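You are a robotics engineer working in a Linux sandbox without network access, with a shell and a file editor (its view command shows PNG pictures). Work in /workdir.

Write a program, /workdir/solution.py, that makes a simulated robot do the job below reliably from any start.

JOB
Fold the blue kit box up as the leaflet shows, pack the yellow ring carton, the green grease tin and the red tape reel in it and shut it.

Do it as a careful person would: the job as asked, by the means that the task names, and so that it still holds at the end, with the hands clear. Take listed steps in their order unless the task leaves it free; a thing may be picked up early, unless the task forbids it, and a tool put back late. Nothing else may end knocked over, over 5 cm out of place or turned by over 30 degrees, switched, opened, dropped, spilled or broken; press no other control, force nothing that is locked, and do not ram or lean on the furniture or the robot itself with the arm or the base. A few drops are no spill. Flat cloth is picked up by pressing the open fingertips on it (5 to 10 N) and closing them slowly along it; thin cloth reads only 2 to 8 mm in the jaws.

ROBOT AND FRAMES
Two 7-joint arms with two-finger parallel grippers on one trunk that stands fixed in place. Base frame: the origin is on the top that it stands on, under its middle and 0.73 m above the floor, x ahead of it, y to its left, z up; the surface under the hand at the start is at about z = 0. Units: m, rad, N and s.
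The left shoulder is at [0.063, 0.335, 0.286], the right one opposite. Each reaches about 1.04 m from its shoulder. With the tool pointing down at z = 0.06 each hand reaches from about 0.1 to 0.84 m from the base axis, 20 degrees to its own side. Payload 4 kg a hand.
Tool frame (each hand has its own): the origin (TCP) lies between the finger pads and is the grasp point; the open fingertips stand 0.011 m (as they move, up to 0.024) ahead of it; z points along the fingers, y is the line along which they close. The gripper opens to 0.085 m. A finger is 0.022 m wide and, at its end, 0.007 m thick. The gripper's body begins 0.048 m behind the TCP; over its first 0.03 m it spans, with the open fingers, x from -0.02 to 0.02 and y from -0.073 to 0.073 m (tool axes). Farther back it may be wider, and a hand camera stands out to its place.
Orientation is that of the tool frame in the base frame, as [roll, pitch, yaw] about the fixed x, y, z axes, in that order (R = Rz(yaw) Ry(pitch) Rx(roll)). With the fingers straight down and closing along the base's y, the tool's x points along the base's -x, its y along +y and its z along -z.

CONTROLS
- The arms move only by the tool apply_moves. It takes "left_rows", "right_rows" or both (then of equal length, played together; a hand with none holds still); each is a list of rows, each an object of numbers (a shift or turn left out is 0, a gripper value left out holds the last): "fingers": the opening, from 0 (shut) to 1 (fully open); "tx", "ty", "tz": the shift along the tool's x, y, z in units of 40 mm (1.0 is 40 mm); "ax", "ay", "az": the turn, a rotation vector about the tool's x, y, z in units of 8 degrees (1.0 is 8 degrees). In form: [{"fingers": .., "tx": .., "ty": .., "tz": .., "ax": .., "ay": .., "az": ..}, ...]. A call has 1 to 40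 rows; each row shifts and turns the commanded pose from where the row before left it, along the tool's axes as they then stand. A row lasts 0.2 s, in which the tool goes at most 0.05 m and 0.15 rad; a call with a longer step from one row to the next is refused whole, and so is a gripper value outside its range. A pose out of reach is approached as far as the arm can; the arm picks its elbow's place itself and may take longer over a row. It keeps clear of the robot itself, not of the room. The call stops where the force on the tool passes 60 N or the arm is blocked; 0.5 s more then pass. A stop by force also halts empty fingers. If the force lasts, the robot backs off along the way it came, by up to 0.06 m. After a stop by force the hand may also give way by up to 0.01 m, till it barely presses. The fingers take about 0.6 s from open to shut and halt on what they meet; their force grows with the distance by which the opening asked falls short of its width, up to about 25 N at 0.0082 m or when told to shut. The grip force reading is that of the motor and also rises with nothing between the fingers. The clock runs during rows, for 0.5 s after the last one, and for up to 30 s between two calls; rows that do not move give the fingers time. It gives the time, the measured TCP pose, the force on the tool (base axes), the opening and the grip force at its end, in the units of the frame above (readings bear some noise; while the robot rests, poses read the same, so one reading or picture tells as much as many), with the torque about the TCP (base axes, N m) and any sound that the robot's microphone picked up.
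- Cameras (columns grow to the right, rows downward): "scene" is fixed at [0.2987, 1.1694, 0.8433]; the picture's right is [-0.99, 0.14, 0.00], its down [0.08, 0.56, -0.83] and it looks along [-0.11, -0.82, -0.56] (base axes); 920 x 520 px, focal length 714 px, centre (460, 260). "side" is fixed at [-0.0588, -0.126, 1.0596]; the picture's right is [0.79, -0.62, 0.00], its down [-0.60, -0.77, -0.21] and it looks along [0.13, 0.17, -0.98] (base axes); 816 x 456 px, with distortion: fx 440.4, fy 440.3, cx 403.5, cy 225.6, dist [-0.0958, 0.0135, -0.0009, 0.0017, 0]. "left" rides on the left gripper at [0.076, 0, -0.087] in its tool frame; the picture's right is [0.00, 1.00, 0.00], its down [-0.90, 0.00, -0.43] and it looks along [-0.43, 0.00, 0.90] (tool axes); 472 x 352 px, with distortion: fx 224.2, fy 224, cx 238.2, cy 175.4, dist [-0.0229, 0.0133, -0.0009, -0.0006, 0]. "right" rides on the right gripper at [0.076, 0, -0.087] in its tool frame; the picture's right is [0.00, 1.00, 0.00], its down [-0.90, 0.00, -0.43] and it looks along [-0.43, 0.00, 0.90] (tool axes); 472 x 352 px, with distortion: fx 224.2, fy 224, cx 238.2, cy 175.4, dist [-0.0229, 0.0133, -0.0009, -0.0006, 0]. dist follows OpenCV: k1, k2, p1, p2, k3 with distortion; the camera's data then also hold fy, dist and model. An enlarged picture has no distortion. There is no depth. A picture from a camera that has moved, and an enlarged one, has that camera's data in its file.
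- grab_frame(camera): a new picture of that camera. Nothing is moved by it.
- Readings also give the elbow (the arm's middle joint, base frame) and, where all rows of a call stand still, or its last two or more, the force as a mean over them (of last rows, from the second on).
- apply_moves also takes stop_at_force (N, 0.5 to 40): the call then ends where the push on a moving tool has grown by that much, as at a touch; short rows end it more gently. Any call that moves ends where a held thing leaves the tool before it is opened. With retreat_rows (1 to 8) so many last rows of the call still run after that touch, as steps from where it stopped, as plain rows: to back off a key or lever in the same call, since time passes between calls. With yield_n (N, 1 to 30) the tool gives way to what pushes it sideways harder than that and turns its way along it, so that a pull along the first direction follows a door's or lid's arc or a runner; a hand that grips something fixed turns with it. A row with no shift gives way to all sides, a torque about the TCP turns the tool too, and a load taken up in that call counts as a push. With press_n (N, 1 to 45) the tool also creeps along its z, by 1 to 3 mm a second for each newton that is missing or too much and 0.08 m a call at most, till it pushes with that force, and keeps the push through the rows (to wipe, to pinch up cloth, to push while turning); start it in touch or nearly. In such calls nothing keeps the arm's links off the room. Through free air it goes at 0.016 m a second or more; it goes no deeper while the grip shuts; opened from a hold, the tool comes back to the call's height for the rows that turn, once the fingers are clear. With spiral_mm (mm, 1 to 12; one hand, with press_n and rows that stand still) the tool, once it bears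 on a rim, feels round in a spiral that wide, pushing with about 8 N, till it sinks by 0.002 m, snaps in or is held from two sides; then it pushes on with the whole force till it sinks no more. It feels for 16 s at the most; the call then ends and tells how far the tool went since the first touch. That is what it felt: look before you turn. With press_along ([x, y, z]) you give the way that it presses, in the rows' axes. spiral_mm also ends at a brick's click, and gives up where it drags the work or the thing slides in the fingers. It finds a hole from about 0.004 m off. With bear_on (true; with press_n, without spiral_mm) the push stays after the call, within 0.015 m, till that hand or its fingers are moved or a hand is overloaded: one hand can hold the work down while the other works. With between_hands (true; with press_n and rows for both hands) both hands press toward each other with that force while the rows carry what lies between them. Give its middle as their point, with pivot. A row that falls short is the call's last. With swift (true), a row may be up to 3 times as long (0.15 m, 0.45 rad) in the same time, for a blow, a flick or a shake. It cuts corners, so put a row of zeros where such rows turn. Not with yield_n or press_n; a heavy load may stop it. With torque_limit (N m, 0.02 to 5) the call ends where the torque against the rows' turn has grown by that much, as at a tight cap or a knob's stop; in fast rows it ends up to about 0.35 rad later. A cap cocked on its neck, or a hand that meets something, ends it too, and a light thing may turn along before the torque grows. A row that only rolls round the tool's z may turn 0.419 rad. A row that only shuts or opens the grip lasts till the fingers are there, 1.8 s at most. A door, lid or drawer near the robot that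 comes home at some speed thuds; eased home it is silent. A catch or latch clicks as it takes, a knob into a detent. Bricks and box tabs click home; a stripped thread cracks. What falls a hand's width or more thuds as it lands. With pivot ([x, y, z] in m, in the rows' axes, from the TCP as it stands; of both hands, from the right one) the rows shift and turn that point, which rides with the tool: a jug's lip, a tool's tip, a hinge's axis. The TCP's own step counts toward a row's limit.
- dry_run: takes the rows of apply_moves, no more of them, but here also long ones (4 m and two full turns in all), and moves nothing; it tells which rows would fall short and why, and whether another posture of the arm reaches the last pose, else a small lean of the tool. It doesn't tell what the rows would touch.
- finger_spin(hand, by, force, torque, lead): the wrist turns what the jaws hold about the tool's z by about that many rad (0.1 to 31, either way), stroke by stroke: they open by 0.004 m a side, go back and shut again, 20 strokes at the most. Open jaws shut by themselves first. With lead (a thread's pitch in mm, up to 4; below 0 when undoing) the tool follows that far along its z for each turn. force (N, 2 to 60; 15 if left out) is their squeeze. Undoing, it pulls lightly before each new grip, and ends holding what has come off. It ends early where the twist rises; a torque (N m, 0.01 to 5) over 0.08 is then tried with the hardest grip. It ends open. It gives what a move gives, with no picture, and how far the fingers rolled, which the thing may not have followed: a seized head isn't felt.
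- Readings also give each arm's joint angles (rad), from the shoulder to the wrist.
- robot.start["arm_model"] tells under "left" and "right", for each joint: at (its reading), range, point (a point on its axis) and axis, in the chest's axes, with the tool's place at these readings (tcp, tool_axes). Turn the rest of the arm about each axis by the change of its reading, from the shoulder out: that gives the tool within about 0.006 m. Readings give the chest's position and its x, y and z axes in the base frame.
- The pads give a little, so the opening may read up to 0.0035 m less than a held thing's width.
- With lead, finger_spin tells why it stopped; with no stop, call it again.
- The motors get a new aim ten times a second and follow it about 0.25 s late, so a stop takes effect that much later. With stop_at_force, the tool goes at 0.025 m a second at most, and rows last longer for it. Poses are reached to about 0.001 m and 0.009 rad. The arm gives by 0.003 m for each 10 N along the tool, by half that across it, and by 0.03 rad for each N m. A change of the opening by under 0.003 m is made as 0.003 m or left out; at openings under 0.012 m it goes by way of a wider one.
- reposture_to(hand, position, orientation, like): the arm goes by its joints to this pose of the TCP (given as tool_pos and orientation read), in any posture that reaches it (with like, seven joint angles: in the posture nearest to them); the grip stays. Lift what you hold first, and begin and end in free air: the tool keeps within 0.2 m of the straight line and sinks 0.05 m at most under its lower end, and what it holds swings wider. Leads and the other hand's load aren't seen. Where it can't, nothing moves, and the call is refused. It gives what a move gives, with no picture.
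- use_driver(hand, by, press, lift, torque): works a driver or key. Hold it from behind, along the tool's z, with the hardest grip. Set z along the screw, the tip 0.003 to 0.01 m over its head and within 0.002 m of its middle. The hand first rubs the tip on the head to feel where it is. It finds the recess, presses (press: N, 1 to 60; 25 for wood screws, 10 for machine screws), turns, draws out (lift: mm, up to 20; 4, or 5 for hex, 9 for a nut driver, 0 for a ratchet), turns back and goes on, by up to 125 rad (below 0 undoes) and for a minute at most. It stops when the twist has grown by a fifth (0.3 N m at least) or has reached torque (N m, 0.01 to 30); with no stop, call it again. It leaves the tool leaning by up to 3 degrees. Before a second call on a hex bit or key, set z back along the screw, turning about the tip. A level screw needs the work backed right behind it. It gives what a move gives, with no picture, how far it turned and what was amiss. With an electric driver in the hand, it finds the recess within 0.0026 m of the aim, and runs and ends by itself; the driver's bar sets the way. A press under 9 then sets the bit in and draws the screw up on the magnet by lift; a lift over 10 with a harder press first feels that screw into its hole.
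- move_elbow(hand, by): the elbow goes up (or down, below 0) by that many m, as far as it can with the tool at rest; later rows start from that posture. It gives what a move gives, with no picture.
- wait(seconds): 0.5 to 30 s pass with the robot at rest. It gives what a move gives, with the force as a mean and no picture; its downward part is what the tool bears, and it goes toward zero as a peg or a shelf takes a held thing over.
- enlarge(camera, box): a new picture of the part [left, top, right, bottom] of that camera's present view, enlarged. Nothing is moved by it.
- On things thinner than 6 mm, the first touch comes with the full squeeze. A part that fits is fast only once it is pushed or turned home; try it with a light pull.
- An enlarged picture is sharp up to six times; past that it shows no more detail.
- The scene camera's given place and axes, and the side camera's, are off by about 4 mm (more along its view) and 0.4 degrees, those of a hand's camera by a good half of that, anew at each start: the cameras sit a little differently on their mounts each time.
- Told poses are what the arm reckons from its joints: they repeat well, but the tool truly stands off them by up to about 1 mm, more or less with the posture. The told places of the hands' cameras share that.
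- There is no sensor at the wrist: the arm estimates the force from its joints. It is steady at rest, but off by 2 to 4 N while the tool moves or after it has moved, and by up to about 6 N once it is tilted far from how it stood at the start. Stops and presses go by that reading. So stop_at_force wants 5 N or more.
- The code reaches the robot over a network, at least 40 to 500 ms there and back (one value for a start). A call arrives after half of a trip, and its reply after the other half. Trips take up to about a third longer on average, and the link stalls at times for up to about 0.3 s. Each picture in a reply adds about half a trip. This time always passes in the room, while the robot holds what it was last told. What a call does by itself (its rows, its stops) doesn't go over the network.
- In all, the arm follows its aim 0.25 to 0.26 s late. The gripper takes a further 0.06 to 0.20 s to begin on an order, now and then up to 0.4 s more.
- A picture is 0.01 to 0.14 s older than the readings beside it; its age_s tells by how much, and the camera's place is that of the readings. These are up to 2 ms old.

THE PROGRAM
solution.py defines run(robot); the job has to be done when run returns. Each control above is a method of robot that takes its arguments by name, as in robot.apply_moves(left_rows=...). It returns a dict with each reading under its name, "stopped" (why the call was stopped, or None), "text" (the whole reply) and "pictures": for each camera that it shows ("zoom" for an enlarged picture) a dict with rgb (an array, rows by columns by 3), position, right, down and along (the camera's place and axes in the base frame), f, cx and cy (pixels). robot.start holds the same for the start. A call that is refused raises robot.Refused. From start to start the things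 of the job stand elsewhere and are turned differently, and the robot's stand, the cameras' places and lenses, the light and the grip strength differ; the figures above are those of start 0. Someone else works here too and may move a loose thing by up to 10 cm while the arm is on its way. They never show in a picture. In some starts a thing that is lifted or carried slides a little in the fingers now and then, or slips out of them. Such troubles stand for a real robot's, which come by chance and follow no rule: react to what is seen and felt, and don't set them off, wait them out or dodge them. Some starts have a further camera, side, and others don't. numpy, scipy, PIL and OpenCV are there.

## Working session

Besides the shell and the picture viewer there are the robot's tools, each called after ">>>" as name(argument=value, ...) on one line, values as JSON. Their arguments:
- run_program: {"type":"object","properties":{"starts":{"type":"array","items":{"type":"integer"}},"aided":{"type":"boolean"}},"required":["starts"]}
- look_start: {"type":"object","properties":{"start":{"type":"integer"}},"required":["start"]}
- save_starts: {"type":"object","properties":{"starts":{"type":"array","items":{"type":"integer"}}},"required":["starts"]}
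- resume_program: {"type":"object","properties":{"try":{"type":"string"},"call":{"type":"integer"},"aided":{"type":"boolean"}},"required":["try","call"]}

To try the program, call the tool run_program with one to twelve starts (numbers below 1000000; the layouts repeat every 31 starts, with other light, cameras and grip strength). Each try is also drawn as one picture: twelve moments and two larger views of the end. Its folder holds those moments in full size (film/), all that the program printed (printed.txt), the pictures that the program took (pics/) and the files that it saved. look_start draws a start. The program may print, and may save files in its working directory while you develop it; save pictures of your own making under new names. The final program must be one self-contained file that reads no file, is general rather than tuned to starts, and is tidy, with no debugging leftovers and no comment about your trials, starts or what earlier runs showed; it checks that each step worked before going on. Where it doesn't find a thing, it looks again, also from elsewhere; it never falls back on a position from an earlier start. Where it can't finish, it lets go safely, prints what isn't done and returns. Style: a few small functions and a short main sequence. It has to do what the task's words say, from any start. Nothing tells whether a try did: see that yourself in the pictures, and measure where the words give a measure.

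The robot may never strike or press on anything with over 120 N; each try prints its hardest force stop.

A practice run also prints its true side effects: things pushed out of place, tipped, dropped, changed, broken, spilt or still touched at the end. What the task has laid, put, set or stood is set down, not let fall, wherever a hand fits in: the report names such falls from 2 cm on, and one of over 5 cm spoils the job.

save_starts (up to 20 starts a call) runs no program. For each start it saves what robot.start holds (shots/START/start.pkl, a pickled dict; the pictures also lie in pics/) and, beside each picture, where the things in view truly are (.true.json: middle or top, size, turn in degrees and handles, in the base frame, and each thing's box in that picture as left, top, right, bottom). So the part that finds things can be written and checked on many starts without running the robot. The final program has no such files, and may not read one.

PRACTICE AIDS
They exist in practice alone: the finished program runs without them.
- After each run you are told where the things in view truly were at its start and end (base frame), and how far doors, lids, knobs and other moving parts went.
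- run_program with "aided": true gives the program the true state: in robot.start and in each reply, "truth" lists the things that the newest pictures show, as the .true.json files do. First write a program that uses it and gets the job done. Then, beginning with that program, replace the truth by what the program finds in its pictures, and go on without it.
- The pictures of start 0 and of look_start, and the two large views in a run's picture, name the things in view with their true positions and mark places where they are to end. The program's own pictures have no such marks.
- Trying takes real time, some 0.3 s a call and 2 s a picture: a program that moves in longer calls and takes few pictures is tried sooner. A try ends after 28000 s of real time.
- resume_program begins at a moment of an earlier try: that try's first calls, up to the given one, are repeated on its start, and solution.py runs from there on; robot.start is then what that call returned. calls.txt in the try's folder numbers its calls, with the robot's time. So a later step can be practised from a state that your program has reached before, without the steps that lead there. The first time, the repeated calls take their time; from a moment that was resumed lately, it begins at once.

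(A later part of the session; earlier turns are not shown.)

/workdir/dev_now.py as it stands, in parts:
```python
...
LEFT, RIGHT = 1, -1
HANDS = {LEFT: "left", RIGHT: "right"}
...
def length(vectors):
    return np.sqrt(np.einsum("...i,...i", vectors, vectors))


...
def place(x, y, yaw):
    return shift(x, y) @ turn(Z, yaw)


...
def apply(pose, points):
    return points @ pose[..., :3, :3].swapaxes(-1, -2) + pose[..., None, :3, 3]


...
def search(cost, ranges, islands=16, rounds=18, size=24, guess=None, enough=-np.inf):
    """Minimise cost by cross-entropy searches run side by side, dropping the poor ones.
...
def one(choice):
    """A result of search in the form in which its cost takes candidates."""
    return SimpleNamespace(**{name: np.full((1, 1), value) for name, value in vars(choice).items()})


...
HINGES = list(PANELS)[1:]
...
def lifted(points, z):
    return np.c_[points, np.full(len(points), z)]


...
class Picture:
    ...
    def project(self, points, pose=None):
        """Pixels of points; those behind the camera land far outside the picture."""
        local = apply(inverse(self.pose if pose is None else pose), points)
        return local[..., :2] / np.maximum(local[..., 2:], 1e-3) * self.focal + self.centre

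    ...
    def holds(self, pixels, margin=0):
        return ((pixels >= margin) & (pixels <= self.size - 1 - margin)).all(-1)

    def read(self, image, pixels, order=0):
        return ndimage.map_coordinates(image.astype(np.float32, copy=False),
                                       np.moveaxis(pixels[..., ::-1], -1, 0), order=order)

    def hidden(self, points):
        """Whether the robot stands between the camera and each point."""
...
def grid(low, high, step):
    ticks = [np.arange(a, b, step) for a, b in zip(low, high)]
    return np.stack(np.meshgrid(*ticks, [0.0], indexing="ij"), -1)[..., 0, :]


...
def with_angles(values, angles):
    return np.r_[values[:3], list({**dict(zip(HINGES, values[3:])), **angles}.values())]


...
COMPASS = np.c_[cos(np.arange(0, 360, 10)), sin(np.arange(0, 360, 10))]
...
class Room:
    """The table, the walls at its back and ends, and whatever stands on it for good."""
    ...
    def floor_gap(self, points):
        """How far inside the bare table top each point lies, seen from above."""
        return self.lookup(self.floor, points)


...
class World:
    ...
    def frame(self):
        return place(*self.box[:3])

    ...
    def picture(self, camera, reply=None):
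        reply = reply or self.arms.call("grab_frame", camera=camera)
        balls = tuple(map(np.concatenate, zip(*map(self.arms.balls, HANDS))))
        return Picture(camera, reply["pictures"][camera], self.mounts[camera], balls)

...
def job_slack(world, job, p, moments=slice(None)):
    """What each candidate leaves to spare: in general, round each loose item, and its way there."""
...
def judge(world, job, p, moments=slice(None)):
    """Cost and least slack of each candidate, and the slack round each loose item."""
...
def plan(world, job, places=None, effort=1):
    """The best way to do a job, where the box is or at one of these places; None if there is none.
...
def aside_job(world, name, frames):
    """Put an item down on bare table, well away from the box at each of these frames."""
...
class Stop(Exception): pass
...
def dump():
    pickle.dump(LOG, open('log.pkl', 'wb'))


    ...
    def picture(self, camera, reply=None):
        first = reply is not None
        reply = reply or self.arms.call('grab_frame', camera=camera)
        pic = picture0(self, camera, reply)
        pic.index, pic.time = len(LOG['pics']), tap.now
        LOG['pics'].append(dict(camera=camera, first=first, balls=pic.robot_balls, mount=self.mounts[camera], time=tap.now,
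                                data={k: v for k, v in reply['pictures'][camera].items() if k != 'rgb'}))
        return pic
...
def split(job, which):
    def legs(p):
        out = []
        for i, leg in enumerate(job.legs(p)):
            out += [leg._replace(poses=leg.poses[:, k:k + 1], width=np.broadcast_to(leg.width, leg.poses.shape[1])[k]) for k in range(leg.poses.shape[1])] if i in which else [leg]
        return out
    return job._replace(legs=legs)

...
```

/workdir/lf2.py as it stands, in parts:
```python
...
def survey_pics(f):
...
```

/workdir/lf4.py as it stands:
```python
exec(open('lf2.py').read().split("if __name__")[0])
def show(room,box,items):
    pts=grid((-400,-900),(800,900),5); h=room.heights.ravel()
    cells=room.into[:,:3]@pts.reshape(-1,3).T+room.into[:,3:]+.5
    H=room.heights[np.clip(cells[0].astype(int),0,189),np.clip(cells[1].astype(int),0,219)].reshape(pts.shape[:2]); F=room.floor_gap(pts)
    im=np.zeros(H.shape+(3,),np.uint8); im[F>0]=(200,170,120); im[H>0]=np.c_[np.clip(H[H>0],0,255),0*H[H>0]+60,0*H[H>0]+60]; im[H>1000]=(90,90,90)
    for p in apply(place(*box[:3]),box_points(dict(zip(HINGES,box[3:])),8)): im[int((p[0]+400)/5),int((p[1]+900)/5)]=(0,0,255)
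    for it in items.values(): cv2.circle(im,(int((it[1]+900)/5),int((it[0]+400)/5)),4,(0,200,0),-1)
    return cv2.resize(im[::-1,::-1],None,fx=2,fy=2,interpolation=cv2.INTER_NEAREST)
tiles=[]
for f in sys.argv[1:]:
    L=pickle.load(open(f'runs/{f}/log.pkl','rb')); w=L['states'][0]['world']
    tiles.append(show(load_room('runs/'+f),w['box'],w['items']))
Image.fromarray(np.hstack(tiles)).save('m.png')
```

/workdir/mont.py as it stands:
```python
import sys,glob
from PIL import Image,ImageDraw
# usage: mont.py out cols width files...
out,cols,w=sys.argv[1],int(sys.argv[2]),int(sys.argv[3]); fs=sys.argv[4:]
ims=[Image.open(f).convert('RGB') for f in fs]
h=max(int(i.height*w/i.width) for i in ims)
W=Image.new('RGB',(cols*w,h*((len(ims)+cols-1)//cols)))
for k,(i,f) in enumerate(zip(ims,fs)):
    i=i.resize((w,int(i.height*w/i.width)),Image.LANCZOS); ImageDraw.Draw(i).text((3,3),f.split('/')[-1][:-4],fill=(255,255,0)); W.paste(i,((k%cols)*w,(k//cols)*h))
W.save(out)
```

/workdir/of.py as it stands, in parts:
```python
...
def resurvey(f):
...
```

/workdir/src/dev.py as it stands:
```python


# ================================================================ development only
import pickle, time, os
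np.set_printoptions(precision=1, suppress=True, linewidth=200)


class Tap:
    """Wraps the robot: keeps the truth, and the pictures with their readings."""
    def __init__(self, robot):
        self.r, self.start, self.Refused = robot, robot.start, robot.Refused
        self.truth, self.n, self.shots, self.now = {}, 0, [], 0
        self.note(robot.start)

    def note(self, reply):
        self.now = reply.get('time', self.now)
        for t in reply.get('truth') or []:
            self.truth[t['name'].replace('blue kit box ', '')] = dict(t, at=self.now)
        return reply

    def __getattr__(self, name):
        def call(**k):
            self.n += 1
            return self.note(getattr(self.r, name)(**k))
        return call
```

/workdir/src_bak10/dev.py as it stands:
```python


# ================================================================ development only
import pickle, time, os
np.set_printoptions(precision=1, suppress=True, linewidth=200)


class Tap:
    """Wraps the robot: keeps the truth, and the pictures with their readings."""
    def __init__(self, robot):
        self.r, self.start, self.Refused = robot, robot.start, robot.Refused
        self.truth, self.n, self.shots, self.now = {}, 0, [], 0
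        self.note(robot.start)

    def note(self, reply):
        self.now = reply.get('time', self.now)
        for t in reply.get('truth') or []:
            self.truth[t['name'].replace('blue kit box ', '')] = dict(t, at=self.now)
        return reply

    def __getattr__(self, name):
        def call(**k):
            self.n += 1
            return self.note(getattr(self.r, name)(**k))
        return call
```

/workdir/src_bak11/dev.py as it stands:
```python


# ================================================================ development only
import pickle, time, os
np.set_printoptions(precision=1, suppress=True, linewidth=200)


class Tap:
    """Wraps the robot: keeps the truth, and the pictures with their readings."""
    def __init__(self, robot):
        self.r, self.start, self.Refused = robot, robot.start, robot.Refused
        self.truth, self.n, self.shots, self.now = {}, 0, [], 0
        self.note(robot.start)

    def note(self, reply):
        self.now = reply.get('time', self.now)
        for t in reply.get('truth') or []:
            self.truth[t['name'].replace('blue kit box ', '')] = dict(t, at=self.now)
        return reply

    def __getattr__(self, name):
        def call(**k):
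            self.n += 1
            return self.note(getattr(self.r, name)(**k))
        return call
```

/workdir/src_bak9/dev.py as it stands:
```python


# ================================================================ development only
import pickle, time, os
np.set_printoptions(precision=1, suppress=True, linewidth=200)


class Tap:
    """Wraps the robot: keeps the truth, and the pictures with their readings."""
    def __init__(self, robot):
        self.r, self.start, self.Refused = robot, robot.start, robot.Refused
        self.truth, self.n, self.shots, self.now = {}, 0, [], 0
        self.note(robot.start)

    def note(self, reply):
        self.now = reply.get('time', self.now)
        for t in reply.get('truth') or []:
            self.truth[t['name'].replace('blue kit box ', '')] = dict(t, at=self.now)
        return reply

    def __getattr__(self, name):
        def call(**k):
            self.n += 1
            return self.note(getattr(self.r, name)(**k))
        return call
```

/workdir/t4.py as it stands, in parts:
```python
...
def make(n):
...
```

View /workdir/m.png

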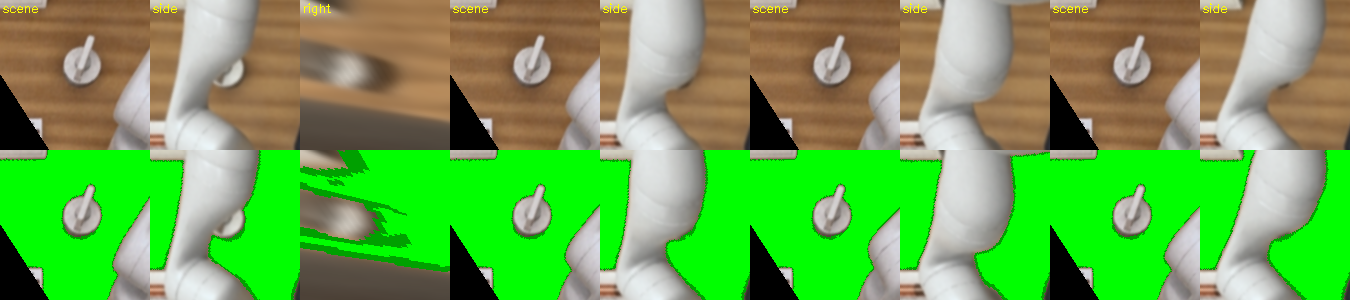

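```bash
cd /workdir && python - <<'E'
import glob,json,collections
seen=collections.defaultdict(dict)
for f in glob.glob('shots/*/pics/*.true.json'):
    s=int(f.split('/')[1]); T=json.load(open(f)); T=T if isinstance(T,list) else T.get('things',T)
    for t in T:
        if any(w in t['name'] for w in ('kit box','ring carton','grease tin','tape reel')): continue
        c=t.get('centre') or t.get('top'); seen[s%31][(t['name'],tuple(round(1000*x) for x in c))]=(tuple(round(1000*x) for x in t.get('size',[])),t.get('yaw'))
for k in sorted(seen): print(k,'; '.join(f'{n[0]}{n[1][:2]}' for n,v in sorted(seen[k].items())))
print({n[0]:v[0] for k in seen for n,v in seen[k].items()})
import pickle; pickle.dump(dict(seen),open('/tmp/clutter.pkl','wb'))
E
cat runs/130_start241/printed.txt | cut -c1-900; cat t4.py | head -70
```

```text
0 leaflet(489, 33); white wheel adapter(295, 700)
1 leaflet(423, -84)
2 leaflet(436, -208)
3 leaflet(460, -5)
4 leaflet(502, 205)
5 leaflet(443, -52)
6 leaflet(508, 114); white wheel adapter(295, 700)
7 leaflet(426, -27)
8 leaflet(511, -101)
9 leaflet(450, -27)
11 leaflet(503, 247)
12 leaflet(446, -26)
13 leaflet(440, -191)
14 leaflet(445, -283)
15 leaflet(524, 71)
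16 leaflet(474, -47)
17 leaflet(510, 136)
18 leaflet(498, -115)
19 leaflet(458, -293)
20 leaflet(508, -100)
21 leaflet(450, -182)
22 leaflet(426, -52)
23 leaflet(448, -94)
24 leaflet(471, -248)
25 leaflet(528, 28)
27 leaflet(489, -11)
28 leaflet(492, 118)
29 leaflet(515, 261); white wheel adapter(295, 800)
30 leaflet(490, 121); white wheel adapter(295, 800)
{'leaflet': (420, 193, 265), 'white wheel adapter': (72, 72, 60)}
NOSIDE [24] ls R12/3>90   [43] move L4/10 [53] rs L6/10>90   [71] rfe L3/12>92,91   [83] move L6/11 [93] lfe R6/12>89,91   [109] lbe R8/8>87,91   [122] move R2/12 [129] rbe R3/12>91,91   [142] fw L5/11>89,95,84  clicks2 [166] rlw R10/2>94   [187] move L3/13 [197] llw L8/5>97   [215] lf R4/11>56   [232] move L2/12 [240] bw R4/12>26,0   [254] set carton L24/7 (drift 143 short 1 @259) [279] pack carton L3/14 [296] pack tin R3/13 <307 perform8 l[399,284,177]F[0,-2,0] r[134,-555,101]F[-1,-2,-1]> Trouble: stopped in row 5 (right hand): the held thing left the tool; the commanded pose is now the measured one
[329] pack tin R10/7 [353] pack reel R4/12 [375] move L2/13 [384] shut L8/10 h13 The box is folded, packed and shut.
end 897s cpu 152
# offline run of the planner on a layout, with perfect sight
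import sys,os,glob
os.environ['OMP_NUM_THREADS']=os.environ['OPENBLAS_NUM_THREADS']='1'
exec(''.join(open(f).read() for f in sorted(glob.glob('src/[a-e]_*.py'))+['src/dev.py']))
from fake import Fake
from layouts import things
def make(n):
    f=Fake(n,globals()); w=World(f); T=things(n); b=T['blue kit box']
    w.box[:3]=b['centre'][0]*1000,b['centre'][1]*1000,b['yaw']
    for k,it in ITEMS.items():
        t=T.get(it.colour+' '+k) or {'centre':[-.0,-.55],'yaw':0}; w.items[k]=(t['centre'][0]*1000,t['centre'][1]*1000,t['yaw'])
    seen=[w.picture(c,f.start) for c in w.mounts]
    l=T.get('leaflet') or {'centre':{10:[-.30,.2],26:[-.34,-.2]}[n],'yaw':90}
    L=place(l['centre'][0]*1000,l['centre'][1]*1000,l['yaw'])
    global from_above
    real=from_above; of=Room.find_table
    def find(s):
        global from_above
        of(s)
        if n not in (10,26):
            q=apply(inverse(s.frame@L*1 if False else s.frame),L[None,:3,3])[0]
        from_above=lambda pics,c,P:~((abs(apply(inverse(L),P)[...,:2])<(225,108)).all(-1))
    Room.find_table=find; w.room=Room(seen,w.frame,w.items.values()); Room.find_table=of; from_above=real
    w.arms.get_ready(); return f,w
def observe(world,expected=(),moved_to=None): world.expect(dict(expected),moved_to)
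def still_there(world,frame): pass
def item_still_there(world,name): pass
def item_in_place(world,name): pass
def bear_down(world,role,force): pass
def catch_edge(world,hinge,choice): pass
def note_give(world,choice): pass
def lid_follows(world): pass
def lid_stays(world): world.lid_home=True; world.expect(dict(zip(LID,(87,93,86))))
def edge_is_held(world,hinge): pass
def take_hold(world,name): world.held=name
op=perform
def perform(world,job,c):
    t=world.robot.t; op(world,job,c)
    short=''.join(x[0] for x in job.name.split()[2:]) if job.name.startswith('fold') else job.name.split()[0]
    out.append(f"{short}:{'RL'[int(c.side[0,0])>0]}{c.cost:.0f}/{c.slack:.0f}"+(f"{world.box[:3].round().astype(int).tolist()}" if short=='move' else ''))
    if V: print('  ',out[-1],f'{world.robot.t-t:.0f}s',{k:round(float(v[0,0]),1) for k,v in vars(c).items() if np.shape(v)==(1,1)})
V='-v' in sys.argv
if __name__=='__main__':
  for n in [int(a) for a in sys.argv[1:] if a!='-v']:
    f,w=make(n); out=[]; t0=time.process_time()
    try:
        for _ in range(30):
            jobs=next_jobs(w)
            if not jobs: break
            try: perform(w,*arrange(w,jobs))
            except Trouble as e:
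                out.append('TROUBLE '+str(e)[:12]); w.tries['tr']+=1
                if w.tries['tr']>2: raise
    except Trouble as e: out.append('TROUBLE '+str(e))
    except ValueError as e:
        if V: raise
        out.append('ERR '+str(e)[:40])
    print(n,f'sim {f.t:.0f} cpu {time.process_time()-t0:.0f}',' '.join(out),flush=True)
```

View /workdir/runs/134_start272/film.png

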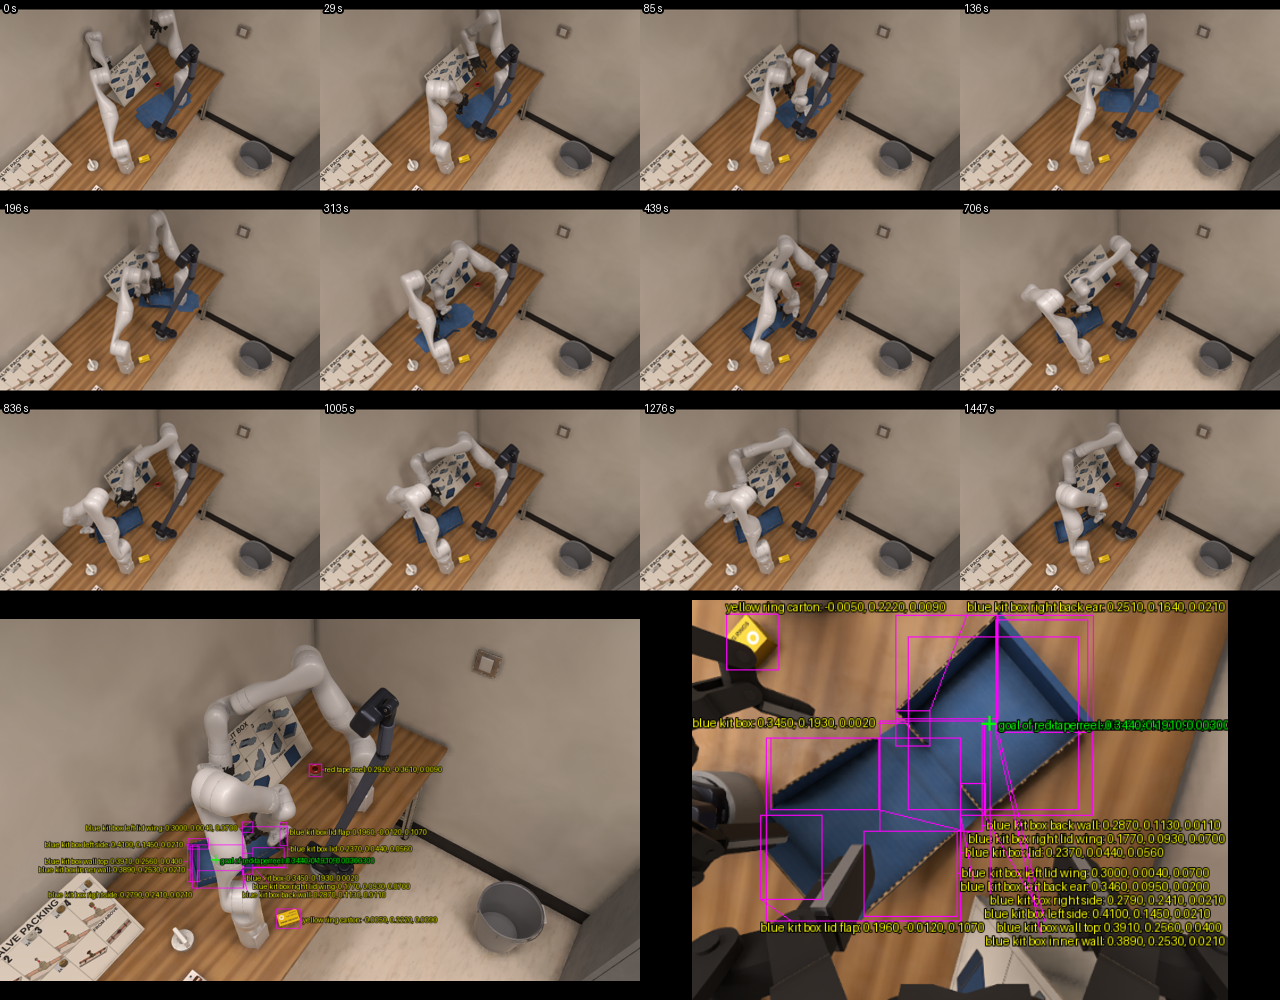

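```bash
cd /workdir && cat fake.py | head -40; cat > p272.py <<'E'
import sys; sys.argv=['x']; exec(open('t4.py').read().split("if __name__")[0])
exec('def files'+open('of.py').read().split('def files')[1].split("if __name__")[0]); import json; from PIL import Image
s=pickle.load(open('/tmp/134_start272.pkl','rb'))
f,w=make(24); w.room=s.room; w.items=dict(s.items); w.items['ring carton']=(-5,222,54)
w.box=with_angles(np.r_[345,193,144,np.full(len(HINGES),90.)],{'back wall':28,'lid':0,'lid flap':55}); w.locked=True
def why(job,c):
    p=c; p.frame=w.frame[None,None]; slack,loose,way=job_slack(w,job,p)
    print('   ',np.ravel(slack).round(),{k:round(float(v[0,0])) for k,v in vars(c).items() if np.shape(v)==(1,1) and not k.endswith('-1')})
if __name__=='__main__':
  for item in [(-5,222,54),(2,218,55)]:
    w.items['ring carton']=item
    for job in (aside_job(w,'ring carton',w.frame[None]),):
        for effort in (2,2,3,4,5):
            ranges={"side":[LEFT,RIGHT],**job.ranges}
            best,cost=search(lambda p: judge(w,job,p)[0],ranges,islands=16*effort,rounds=18+6*effort) if effort==2 else (None,None)
            c=plan(w,job,effort=effort); print(item,job.name,effort,c and (round(c.cost),round(c.slack),c.in_the_way),cost)
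            if best: why(job,one(best))
E
timeout 500 python p272.py; python - <<'E'
import pickle
L=pickle.load(open('/workdir/runs/130_start241/log.pkl','rb'))
for c in L['choices']:
    if 'carton' in c[2]: print(c[0],c[2],{k:round(v) for k,v in c[3].items()},c[4][:3].round())
print([s['world']['items'] for s in L['states'] if s['n']==254][-1])
E
```

```text
import pickle,numpy as np
from scipy.spatial.transform import Rotation
class Fake:
    class Refused(Exception): pass
    def __init__(s,n,G,drop=()):
        s.G=G; s.start=pickle.load(open(f'/workdir/shots/{n}/start.pkl','rb')); s.st=dict(s.start); s.t=0; s.calls=0; s.pics=0
        for k in drop: s.start['pictures'].pop(k,None)
    def put(s,h,p,R):
        side=1 if h=='left' else -1; T=s.G['shift'](*p*1000); T[:3,:3]=R
        s.st[h+'_tool_pos']=p; s.st[h+'_orientation']=Rotation.from_matrix(R).as_euler('xyz'); s.st[h+'_elbow']=s.G['elbow_place'](s.G['joints'](T,side),side)/1000
    def reply(s,dt): s.t+=dt; s.calls+=1; s.st['time']=s.t; return dict(s.st,stopped=None,text='heard: click')
    def apply_moves(s,**k):
        for h in('left','right'):
            p=np.array(s.st[h+'_tool_pos']); R=Rotation.from_euler('xyz',s.st[h+'_orientation']).as_matrix()
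            for r in k.get(h+'_rows',[]):
                t=np.array([r['tx'],r['ty'],r['tz']])*.04; a=np.radians([r['ax'],r['ay'],r['az']])*8
                assert np.linalg.norm(t)<=.05 and np.linalg.norm(a)<=.15
                p=p+R@t; R=R@Rotation.from_rotvec(a).as_matrix(); s.st[h+'_opening']=r['fingers']*.085
            s.put(h,p,R)
        return s.reply(.8+.2*len(k['left_rows']))
    def reposture_to(s,hand,position,orientation,like): s.put(hand,np.array(position),Rotation.from_euler('xyz',orientation).as_matrix()); return s.reply(4)
    def wait(s,seconds): return s.reply(seconds)
    def grab_frame(s,camera): s.pics+=1; s.t+=.4; return dict(s.st,pictures=s.start['pictures'])
(-5, 222, 54) set the ring carton aside 2 (30, 3, []) 26.00508422816345
    [ 15.   7.   3.  36. 192. 161.  79.  46.  18. 205. 200.  80.  85.] {'side': 1, 'grip_yaw': 180, 'put_yaw': -150, 'lean': 31, 'skew': -32, 'x': 262, 'y': 426}
(-5, 222, 54) set the ring carton aside 2 (31, 3, []) 27.00633126247605
    [ 16.   7.   3.  35. 188. 118.  49.  42.  17. 313. 200. 358.  25.] {'side': 1, 'grip_yaw': 180, 'put_yaw': -195, 'lean': 31, 'skew': -34, 'x': 264, 'y': 428}
(-5, 222, 54) set the ring carton aside 3 (25, 3, []) None
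(-5, 222, 54) set the ring carton aside 4 (25, 3, []) None
(-5, 222, 54) set the ring carton aside 5 (26, 3, []) None
(2, 218, 55) set the ring carton aside 2 None 45.6228078852846
    [ -2.   7.   3.  41. 149.  17.  38.  54.  22. 375. 200. 970. 380.] {'side': 1, 'grip_yaw': 180, 'put_yaw': 57, 'lean': 28, 'skew': -35, 'x': 450, 'y': 362}
(2, 218, 55) set the ring carton aside 2 None 46.36870755507684
    [ 15.  -3.  -1.  35. 189. 114.  34.  54.  22. 230. 200. 138. 160.] {'side': 1, 'grip_yaw': 180, 'put_yaw': 169, 'lean': 31, 'skew': -32, 'x': 267, 'y': 425}
(2, 218, 55) set the ring carton aside 3 None None
(2, 218, 55) set the ring carton aside 4 (44, -2, []) None
(2, 218, 55) set the ring carton aside 5 (41, -2, []) None
254 set the ring carton aside {'side': 1, 'grip_yaw': 180, 'put_yaw': 195, 'lean': 29, 'skew': -34, 'x': 292, 'y': 355, 'x-1': 133, 'y-1': 32, 'z-1': 236, 'yaw-1': 145, 'lean-1': -2, 'sway-1': -14} [402. 155. 138.]
279 pack the ring carton {'side': 1, 'grip_yaw': 180, 'put_yaw': 0, 'lean': 14, 'skew': 0, 'x': -1, 'y': 38, 'x-1': 278, 'y-1': 45, 'z-1': 272, 'yaw-1': 105, 'lean-1': -44, 'sway-1': -6} [403. 155. 138.]
{'ring carton': (np.float64(-14.46364472357467), np.float64(223.98138056998843), np.float64(54.96111486915246)), 'tape reel': (np.float64(290.10091916554614), np.float64(-362.11766454697), np.float64(-2.947365695173589)), 'grease tin': (np.float64(131.7015219764578), np.float64(-550.7798975390733), np.float64(9.58182874771149))}
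```

```bash
cd /workdir && python - <<'E'
import re
L=[l.split() for l in open('runs/134_start278/calls.txt')]
print(len(L))
import glob
F=sorted(glob.glob('runs/134_start278/pics/*.png'),key=lambda s:int(s.split('/')[-1].split('_')[0]))
g=[l for l in L if l[3]=='grab_frame']; print(len(g),len(F))
print(' '.join(f"{p.split('/')[-1][:-4]}@{l[0]}" for p,l in list(zip(F[4:],g))[85:175]))
E
```

```text
772
267 271
335_left@293 342_left@300 343_right@301 349_left@306 350_right@307 355_left@312 364_left@321 365_right@322 371_left@327 372_right@328 376_left@332 385_left@341 386_right@342 391_left@346 392_right@347 393_left@348 394_right@349 395_left@350 396_right@351 400_left@355 401_right@356 402_scene@357 403_side@358 408_left@363 409_right@364 410_scene@365 411_side@366 412_left@367 413_right@368 420_right@375 423_left@378 424_right@379 429_left@384 430_right@385 431_left@386 432_right@387 433_left@388 434_right@389 439_left@393 440_right@394 441_scene@395 442_side@396 448_left@402 449_right@403 450_scene@404 451_side@405 456_left@410 457_right@411 458_scene@412 459_side@413 465_left@419 466_right@420 467_scene@421 468_side@422 469_left@423 470_right@424 473_left@427 474_right@428 476_left@430 477_right@431 483_right@437 486_left@440 487_right@441 494_left@447 495_right@448 496_left@449 497_right@450 498_left@451 499_right@452 506_left@459 507_right@460 508_scene@461 509_side@462 513_left@466 514_right@467 515_scene@468 516_side@469 520_right@473 527_left@480 528_right@481 533_left@486 534_right@487 542_left@494 543_right@495 545_left@497 546_right@498 554_left@506 555_right@507 569_left@520 570_right@521
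```

View /workdir/runs/134_start278/film.png

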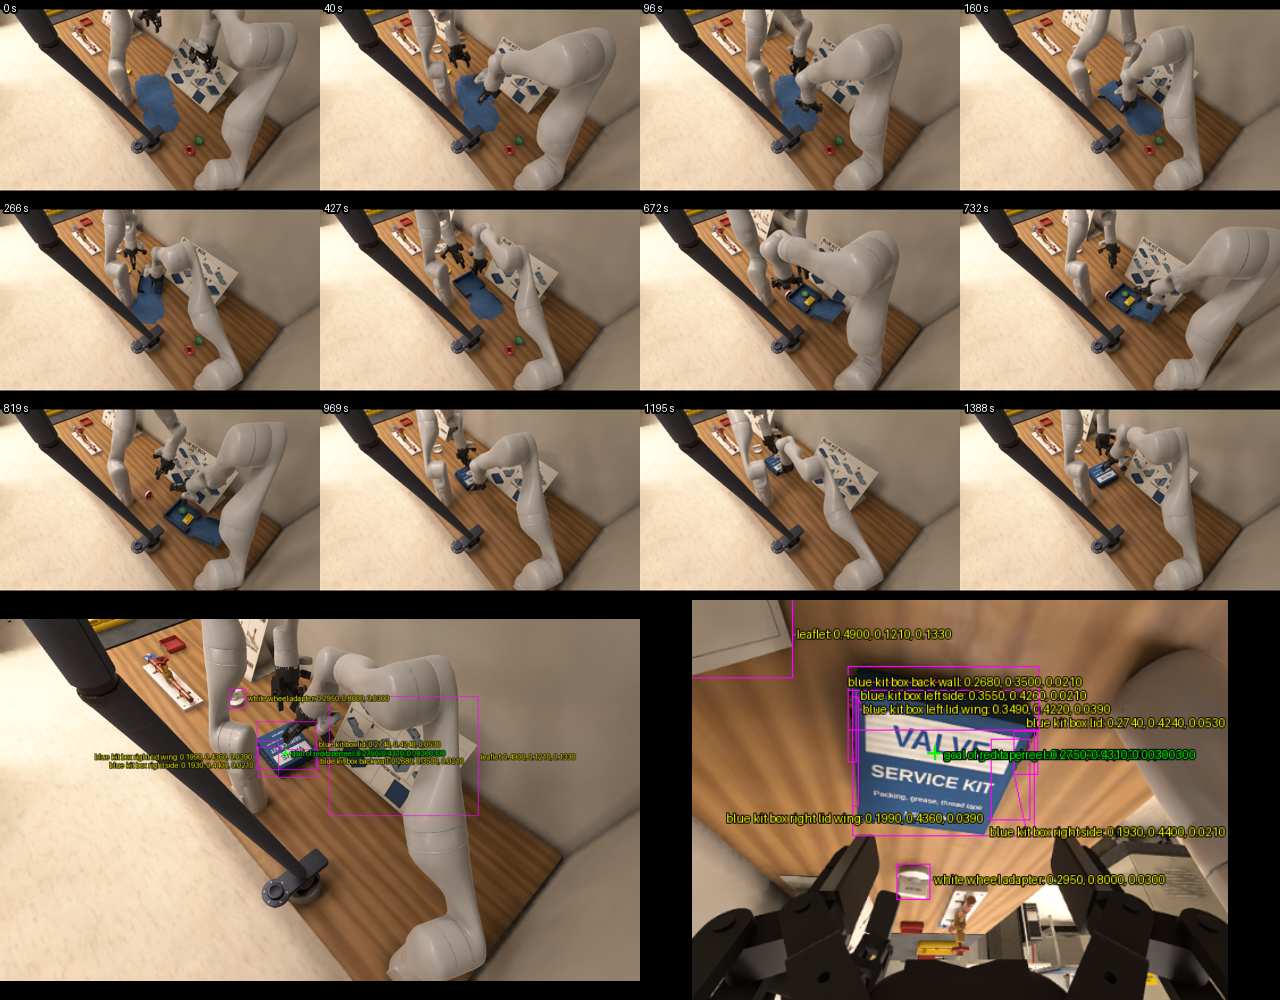

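```bash
cd /workdir && P=runs/134_start278/pics; python mont.py m.png 4 460 $P/385_left.png $P/391_left.png $P/400_left.png $P/408_left.png $P/409_right.png $P/423_left.png $P/429_left.png $P/439_left.png $P/448_left.png $P/465_left.png $P/473_left.png $P/483_right.png $P/506_left.png $P/513_left.png $P/520_right.png $P/527_left.png $P/528_right.png $P/533_left.png $P/534_right.png $P/542_left.png; sed -n '340,347p;376,386p' runs/134_start278/calls.txt
```

```text
340 655.5 s apply_moves
341 655.6 s grab_frame
342 655.8 s grab_frame
343 658.5 s apply_moves
344 661.0 s apply_moves
345 663.2 s apply_moves
346 663.3 s grab_frame
347 663.4 s grab_frame
376 698.4 s apply_moves
377 699.5 s apply_moves
378 699.6 s grab_frame
379 699.8 s grab_frame
380 703.1 s apply_moves
381 705.7 s apply_moves
382 708.0 s reposture_to
383 710.3 s apply_moves
384 710.4 s grab_frame
385 710.6 s grab_frame
386 710.7 s grab_frame
```

View /workdir/m.png

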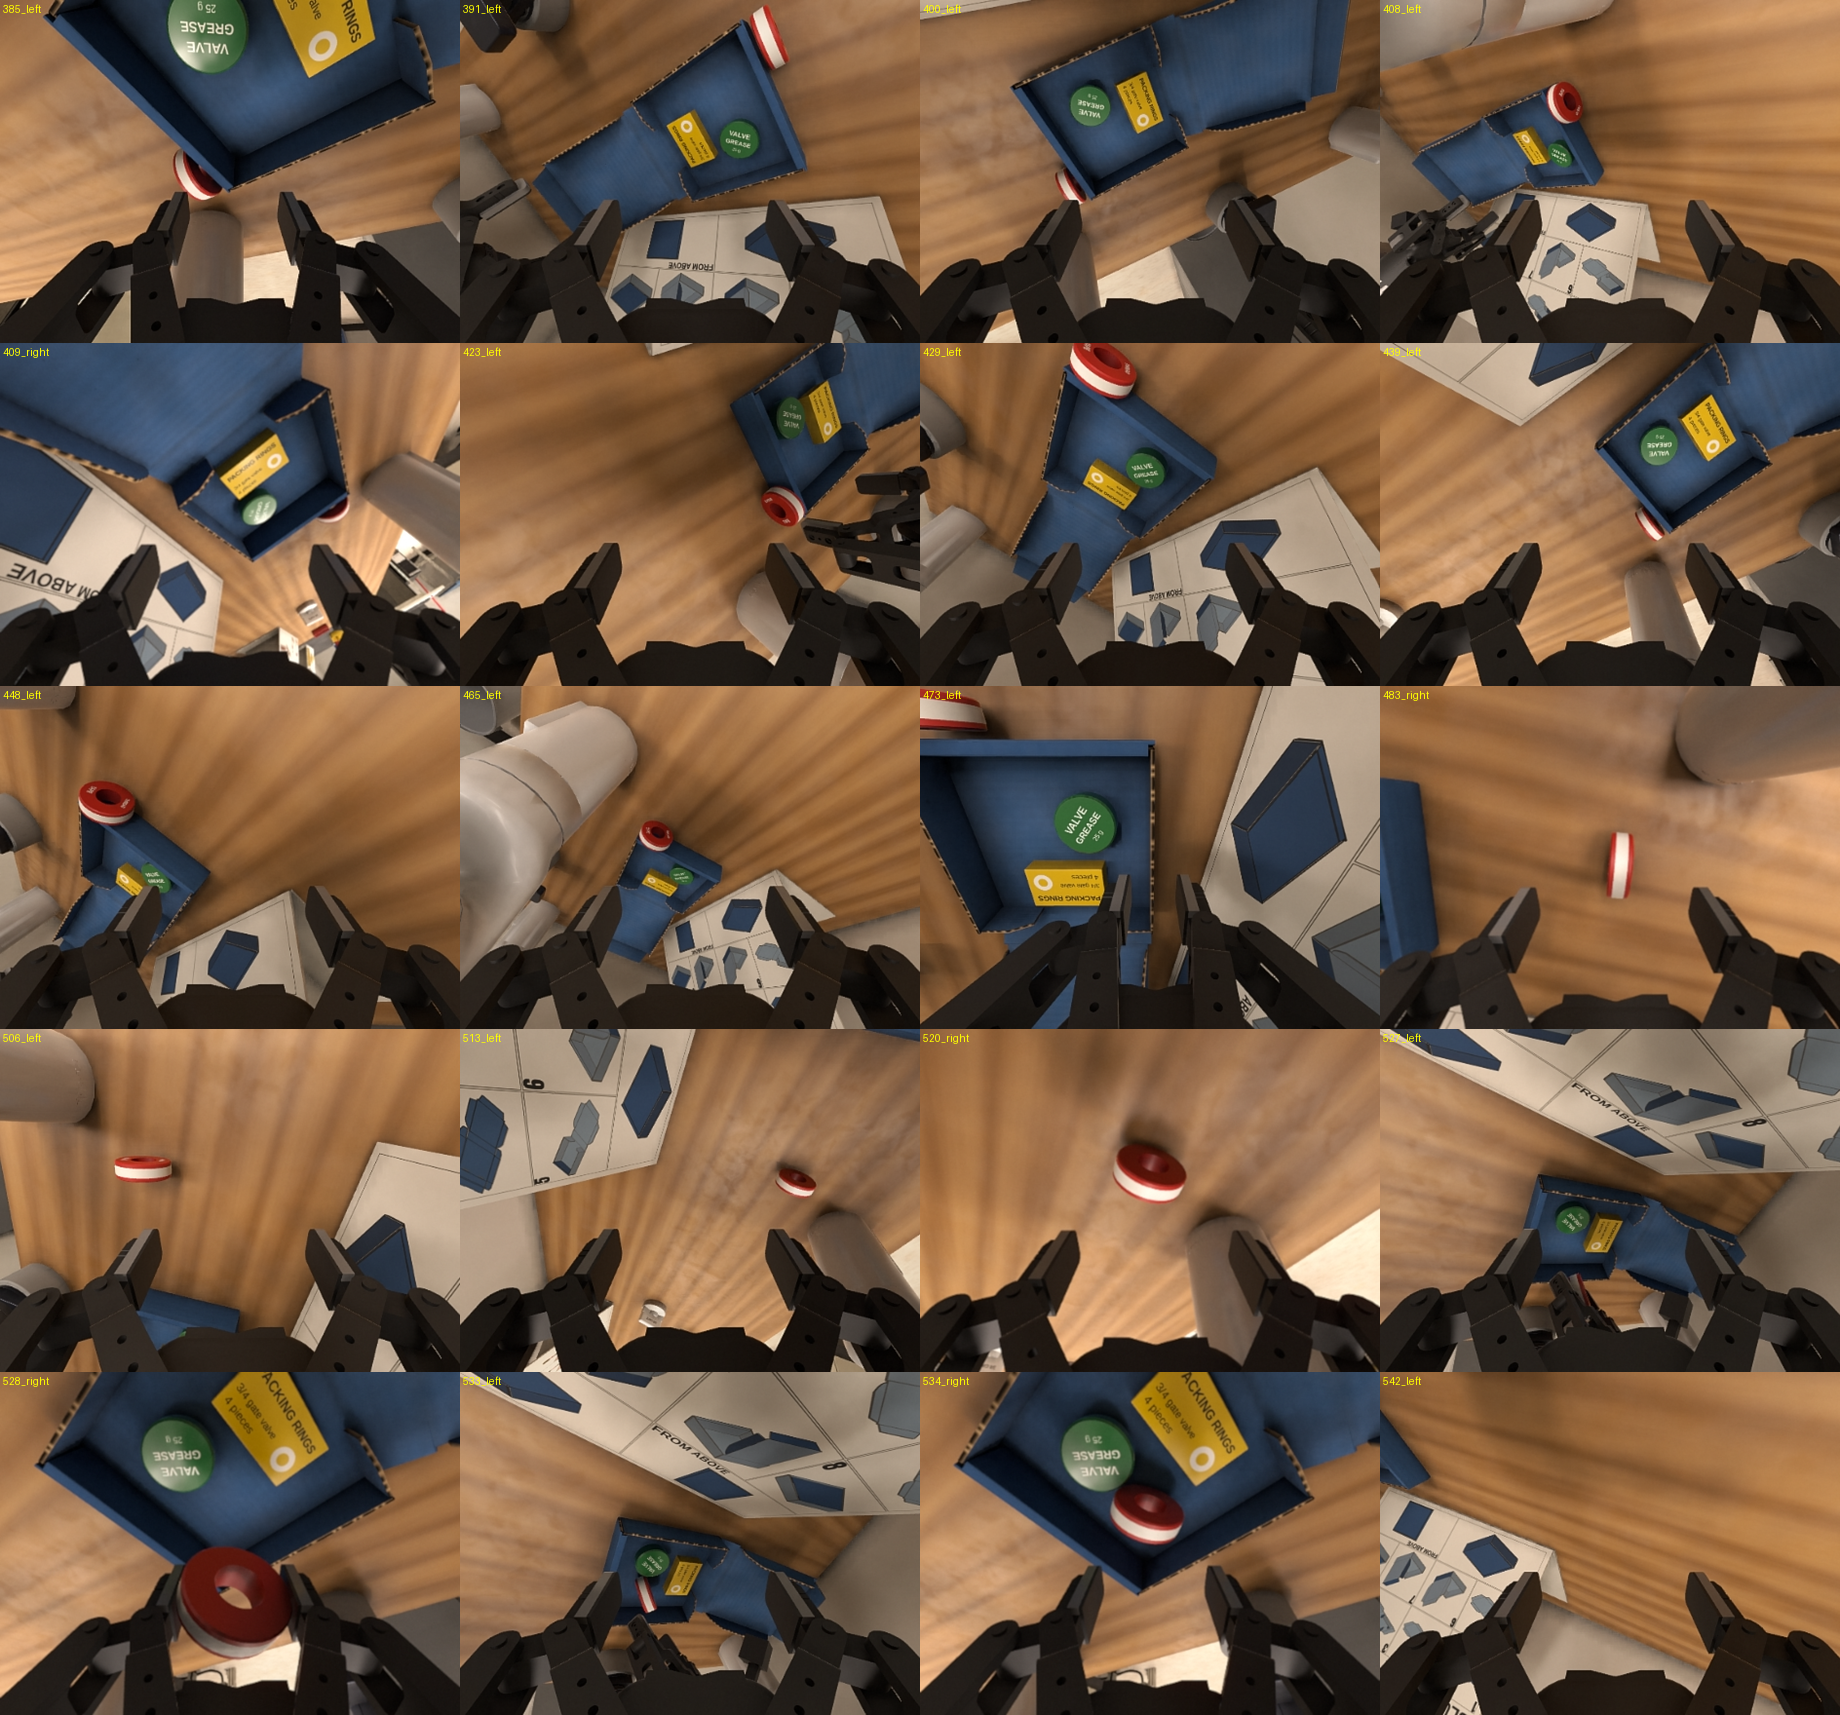

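```bash
cd /workdir && nproc && cat > cache.py <<'E'
import os; os.environ['OMP_NUM_THREADS']=os.environ['OPENBLAS_NUM_THREADS']='1'
import sys; f=sys.argv[1]
exec(open('of.py').read().split("if __name__")[0])
if os.path.exists(f'runs/{f}/log.pkl'):
    exec('def survey_pics'+open('lf2.py').read().split('def survey_pics')[1].split('if __name__')[0])
    pics,W=survey_pics(f); w=SimpleNamespace(seen=pics,box=W['box'],items=W['items'],others=pickle.load(open(f'runs/{f}/log.pkl','rb')).get('others',{}))
else: w=resurvey(f); w.others={}
for p in w.seen: p.rgb=p.rgb.astype(np.uint8); p.coolness=None
pickle.dump(SimpleNamespace(seen=w.seen,box=w.box,items=w.items,others=w.others),open(f'/tmp/sv/{f}.pkl','wb'))
E
mkdir -p /tmp/sv; ls runs | grep -E '^(12[3-7]|130|134)_' | xargs -P 8 -n 1 python cache.py 2>&1 | tail -5; ls /tmp/sv | wc -l; du -sh /tmp/sv
```

```text
2
70
2.8G	/tmp/sv
```

```bash
cd /workdir && cat > mp.py <<'E'
exec(open('of.py').read().split("if __name__")[0])
C=pickle.load(open('/tmp/clutter.pkl','rb'))
def variant(kind):
    def seen_bare(self, points):
        def wood(p,k): return p.read(cv2.erode(np.uint8(p.colours['wood']),np.ones((k,k))),p.project(points))>0
        close=[p for p in self.pictures if p.camera in HANDS.values()]; far=[p for p in self.pictures if p not in close]
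        kh,kf=kind
        near=np.any([wood(p,kh) for p in close],0); w=near|np.any([wood(p,kf) for p in far],0)
        doubtful = w & ~ndimage.binary_erosion(w, np.ones((5, 5))) & ~near
        spots = points[doubtful]
        w[doubtful] = ~np.any([picture.holds(picture.project(spots), 5) & ~picture.hidden(spots) & (length(spots - picture.eye) < 650) for picture in close], 0)
        return w
    return seen_bare
A={}
for f in sorted(glob.glob('/tmp/sv/*')):
    w=pickle.load(open(f,'rb')); n=int(f.split('start')[1][:-4])%31
    for k,c in w.others.items():
        if 'adapter' in k: A[n]=(round(c[0]*1000),round(c[1]*1000))
A.update({19:(295,400),21:(295,500),27:(295,600),28:(295,700),29:(295,800),30:(295,800)}); print(sorted(A.items()))
kinds=[(1,1),(5,1),(7,1),(7,3)]; R=[]
for f in sorted(glob.glob('/tmp/sv/*')):
    w=pickle.load(open(f,'rb')); n=int(f.split('start')[1][:-4])%31; row=[]
    for kind in kinds:
        Room.seen_bare=variant(kind); sd=signed_distance
        signed_distance=lambda s,st: sd(s,st) if s.ndim==2 else None
        room=Room(w.seen,place(*w.box[:3]),w.items.values()); signed_distance=sd
        a=room.floor_gap(lifted(COMPASS*36+A[n],0)).max() if n in A else np.nan
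        L=[(k[1],v[1]) for k,v in C.get(n,{}).items() if k[0]=='leaflet']
        foot=room.floor_gap(apply(place(*L[0][0][:2],L[0][1]),np.c_[np.linspace(-210,210,22),np.full(22,-96.5),np.zeros(22)])) if L else [np.nan]
        P=grid((-100,-700),(650,700),10)
        row.append((a,np.max(foot),np.median(foot),(room.floor_gap(P)>0).sum()))
    R.append(row); r=np.array(row)
    if r[0,0]>12 or r[:,3].min()<0.95*r[0,3] or r[0,1]>20: print(f[8:-4],n,' | '.join(f'{a:.0f} {b:.0f} {c:.0f} {d:.0f}' for a,b,c,d in row))
R=np.array(R); print(np.nanmax(R,0),np.nanmean(R,0))
E
time python mp.py
```

```text
[(2, (245, 350)), (10, (-45, -450)), (11, (295, 800)), (13, (295, 400)), (14, (295, 400)), (15, (295, 700)), (16, (-74, 209)), (17, (295, 800)), (18, (-74, 209)), (19, (295, 400)), (20, (-74, 209)), (21, (295, 500)), (23, (-74, 209)), (24, (245, 450)), (25, (295, 650)), (26, (-45, -750)), (27, (295, 600)), (28, (295, 700)), (29, (295, 800)), (30, (295, 800))]
123_start168 13 5 25 5 7478 | 5 25 -5 7347 | 5 5 -5 7277 | 5 5 -5 7253
123_start169 14 58 9 5 8032 | 17 5 0 7803 | 17 5 -5 7706 | 9 5 -5 7658
123_start172 17 25 15 5 6894 | 17 15 5 6818 | 17 15 0 6804 | 15 15 0 6783
123_start173 18 27 9 5 5600 | 5 5 -5 5547 | 5 5 -5 5528 | 5 5 -5 5491
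123_start174 19 40 9 5 7700 | 25 5 5 7516 | 25 5 5 7461 | 17 5 -5 7422
123_start176 21 17 9 5 8478 | 17 5 -5 8275 | 17 5 -5 8215 | 15 5 -5 8175
123_start178 23 35 5 5 5699 | 25 5 -5 5534 | 17 5 -5 5477 | 17 5 -5 5477Traceback (most recent call last):
  File "/workdir/mp.py", line 26, in <module>
    room=Room(w.seen,place(*w.box[:3]),w.items.values()); signed_distance=sd
  File "<string>", line 671, in __init__
  File "<string>", line 725, in find_table
    tmp = binary_erosion(input, structure, iterations, mask, None,
                         border_value, origin, brute_force, axes=axes)
    return _binary_erosion(input, structure, iterations, mask,
                           output, border_value, origin, 0, brute_force, axes)
    raise RuntimeError('structure and input must have same dimensionality')
RuntimeError: structure and input must have same dimensionality

real	0m6.852s
user	0m10.640s
sys	0m1.024s
```

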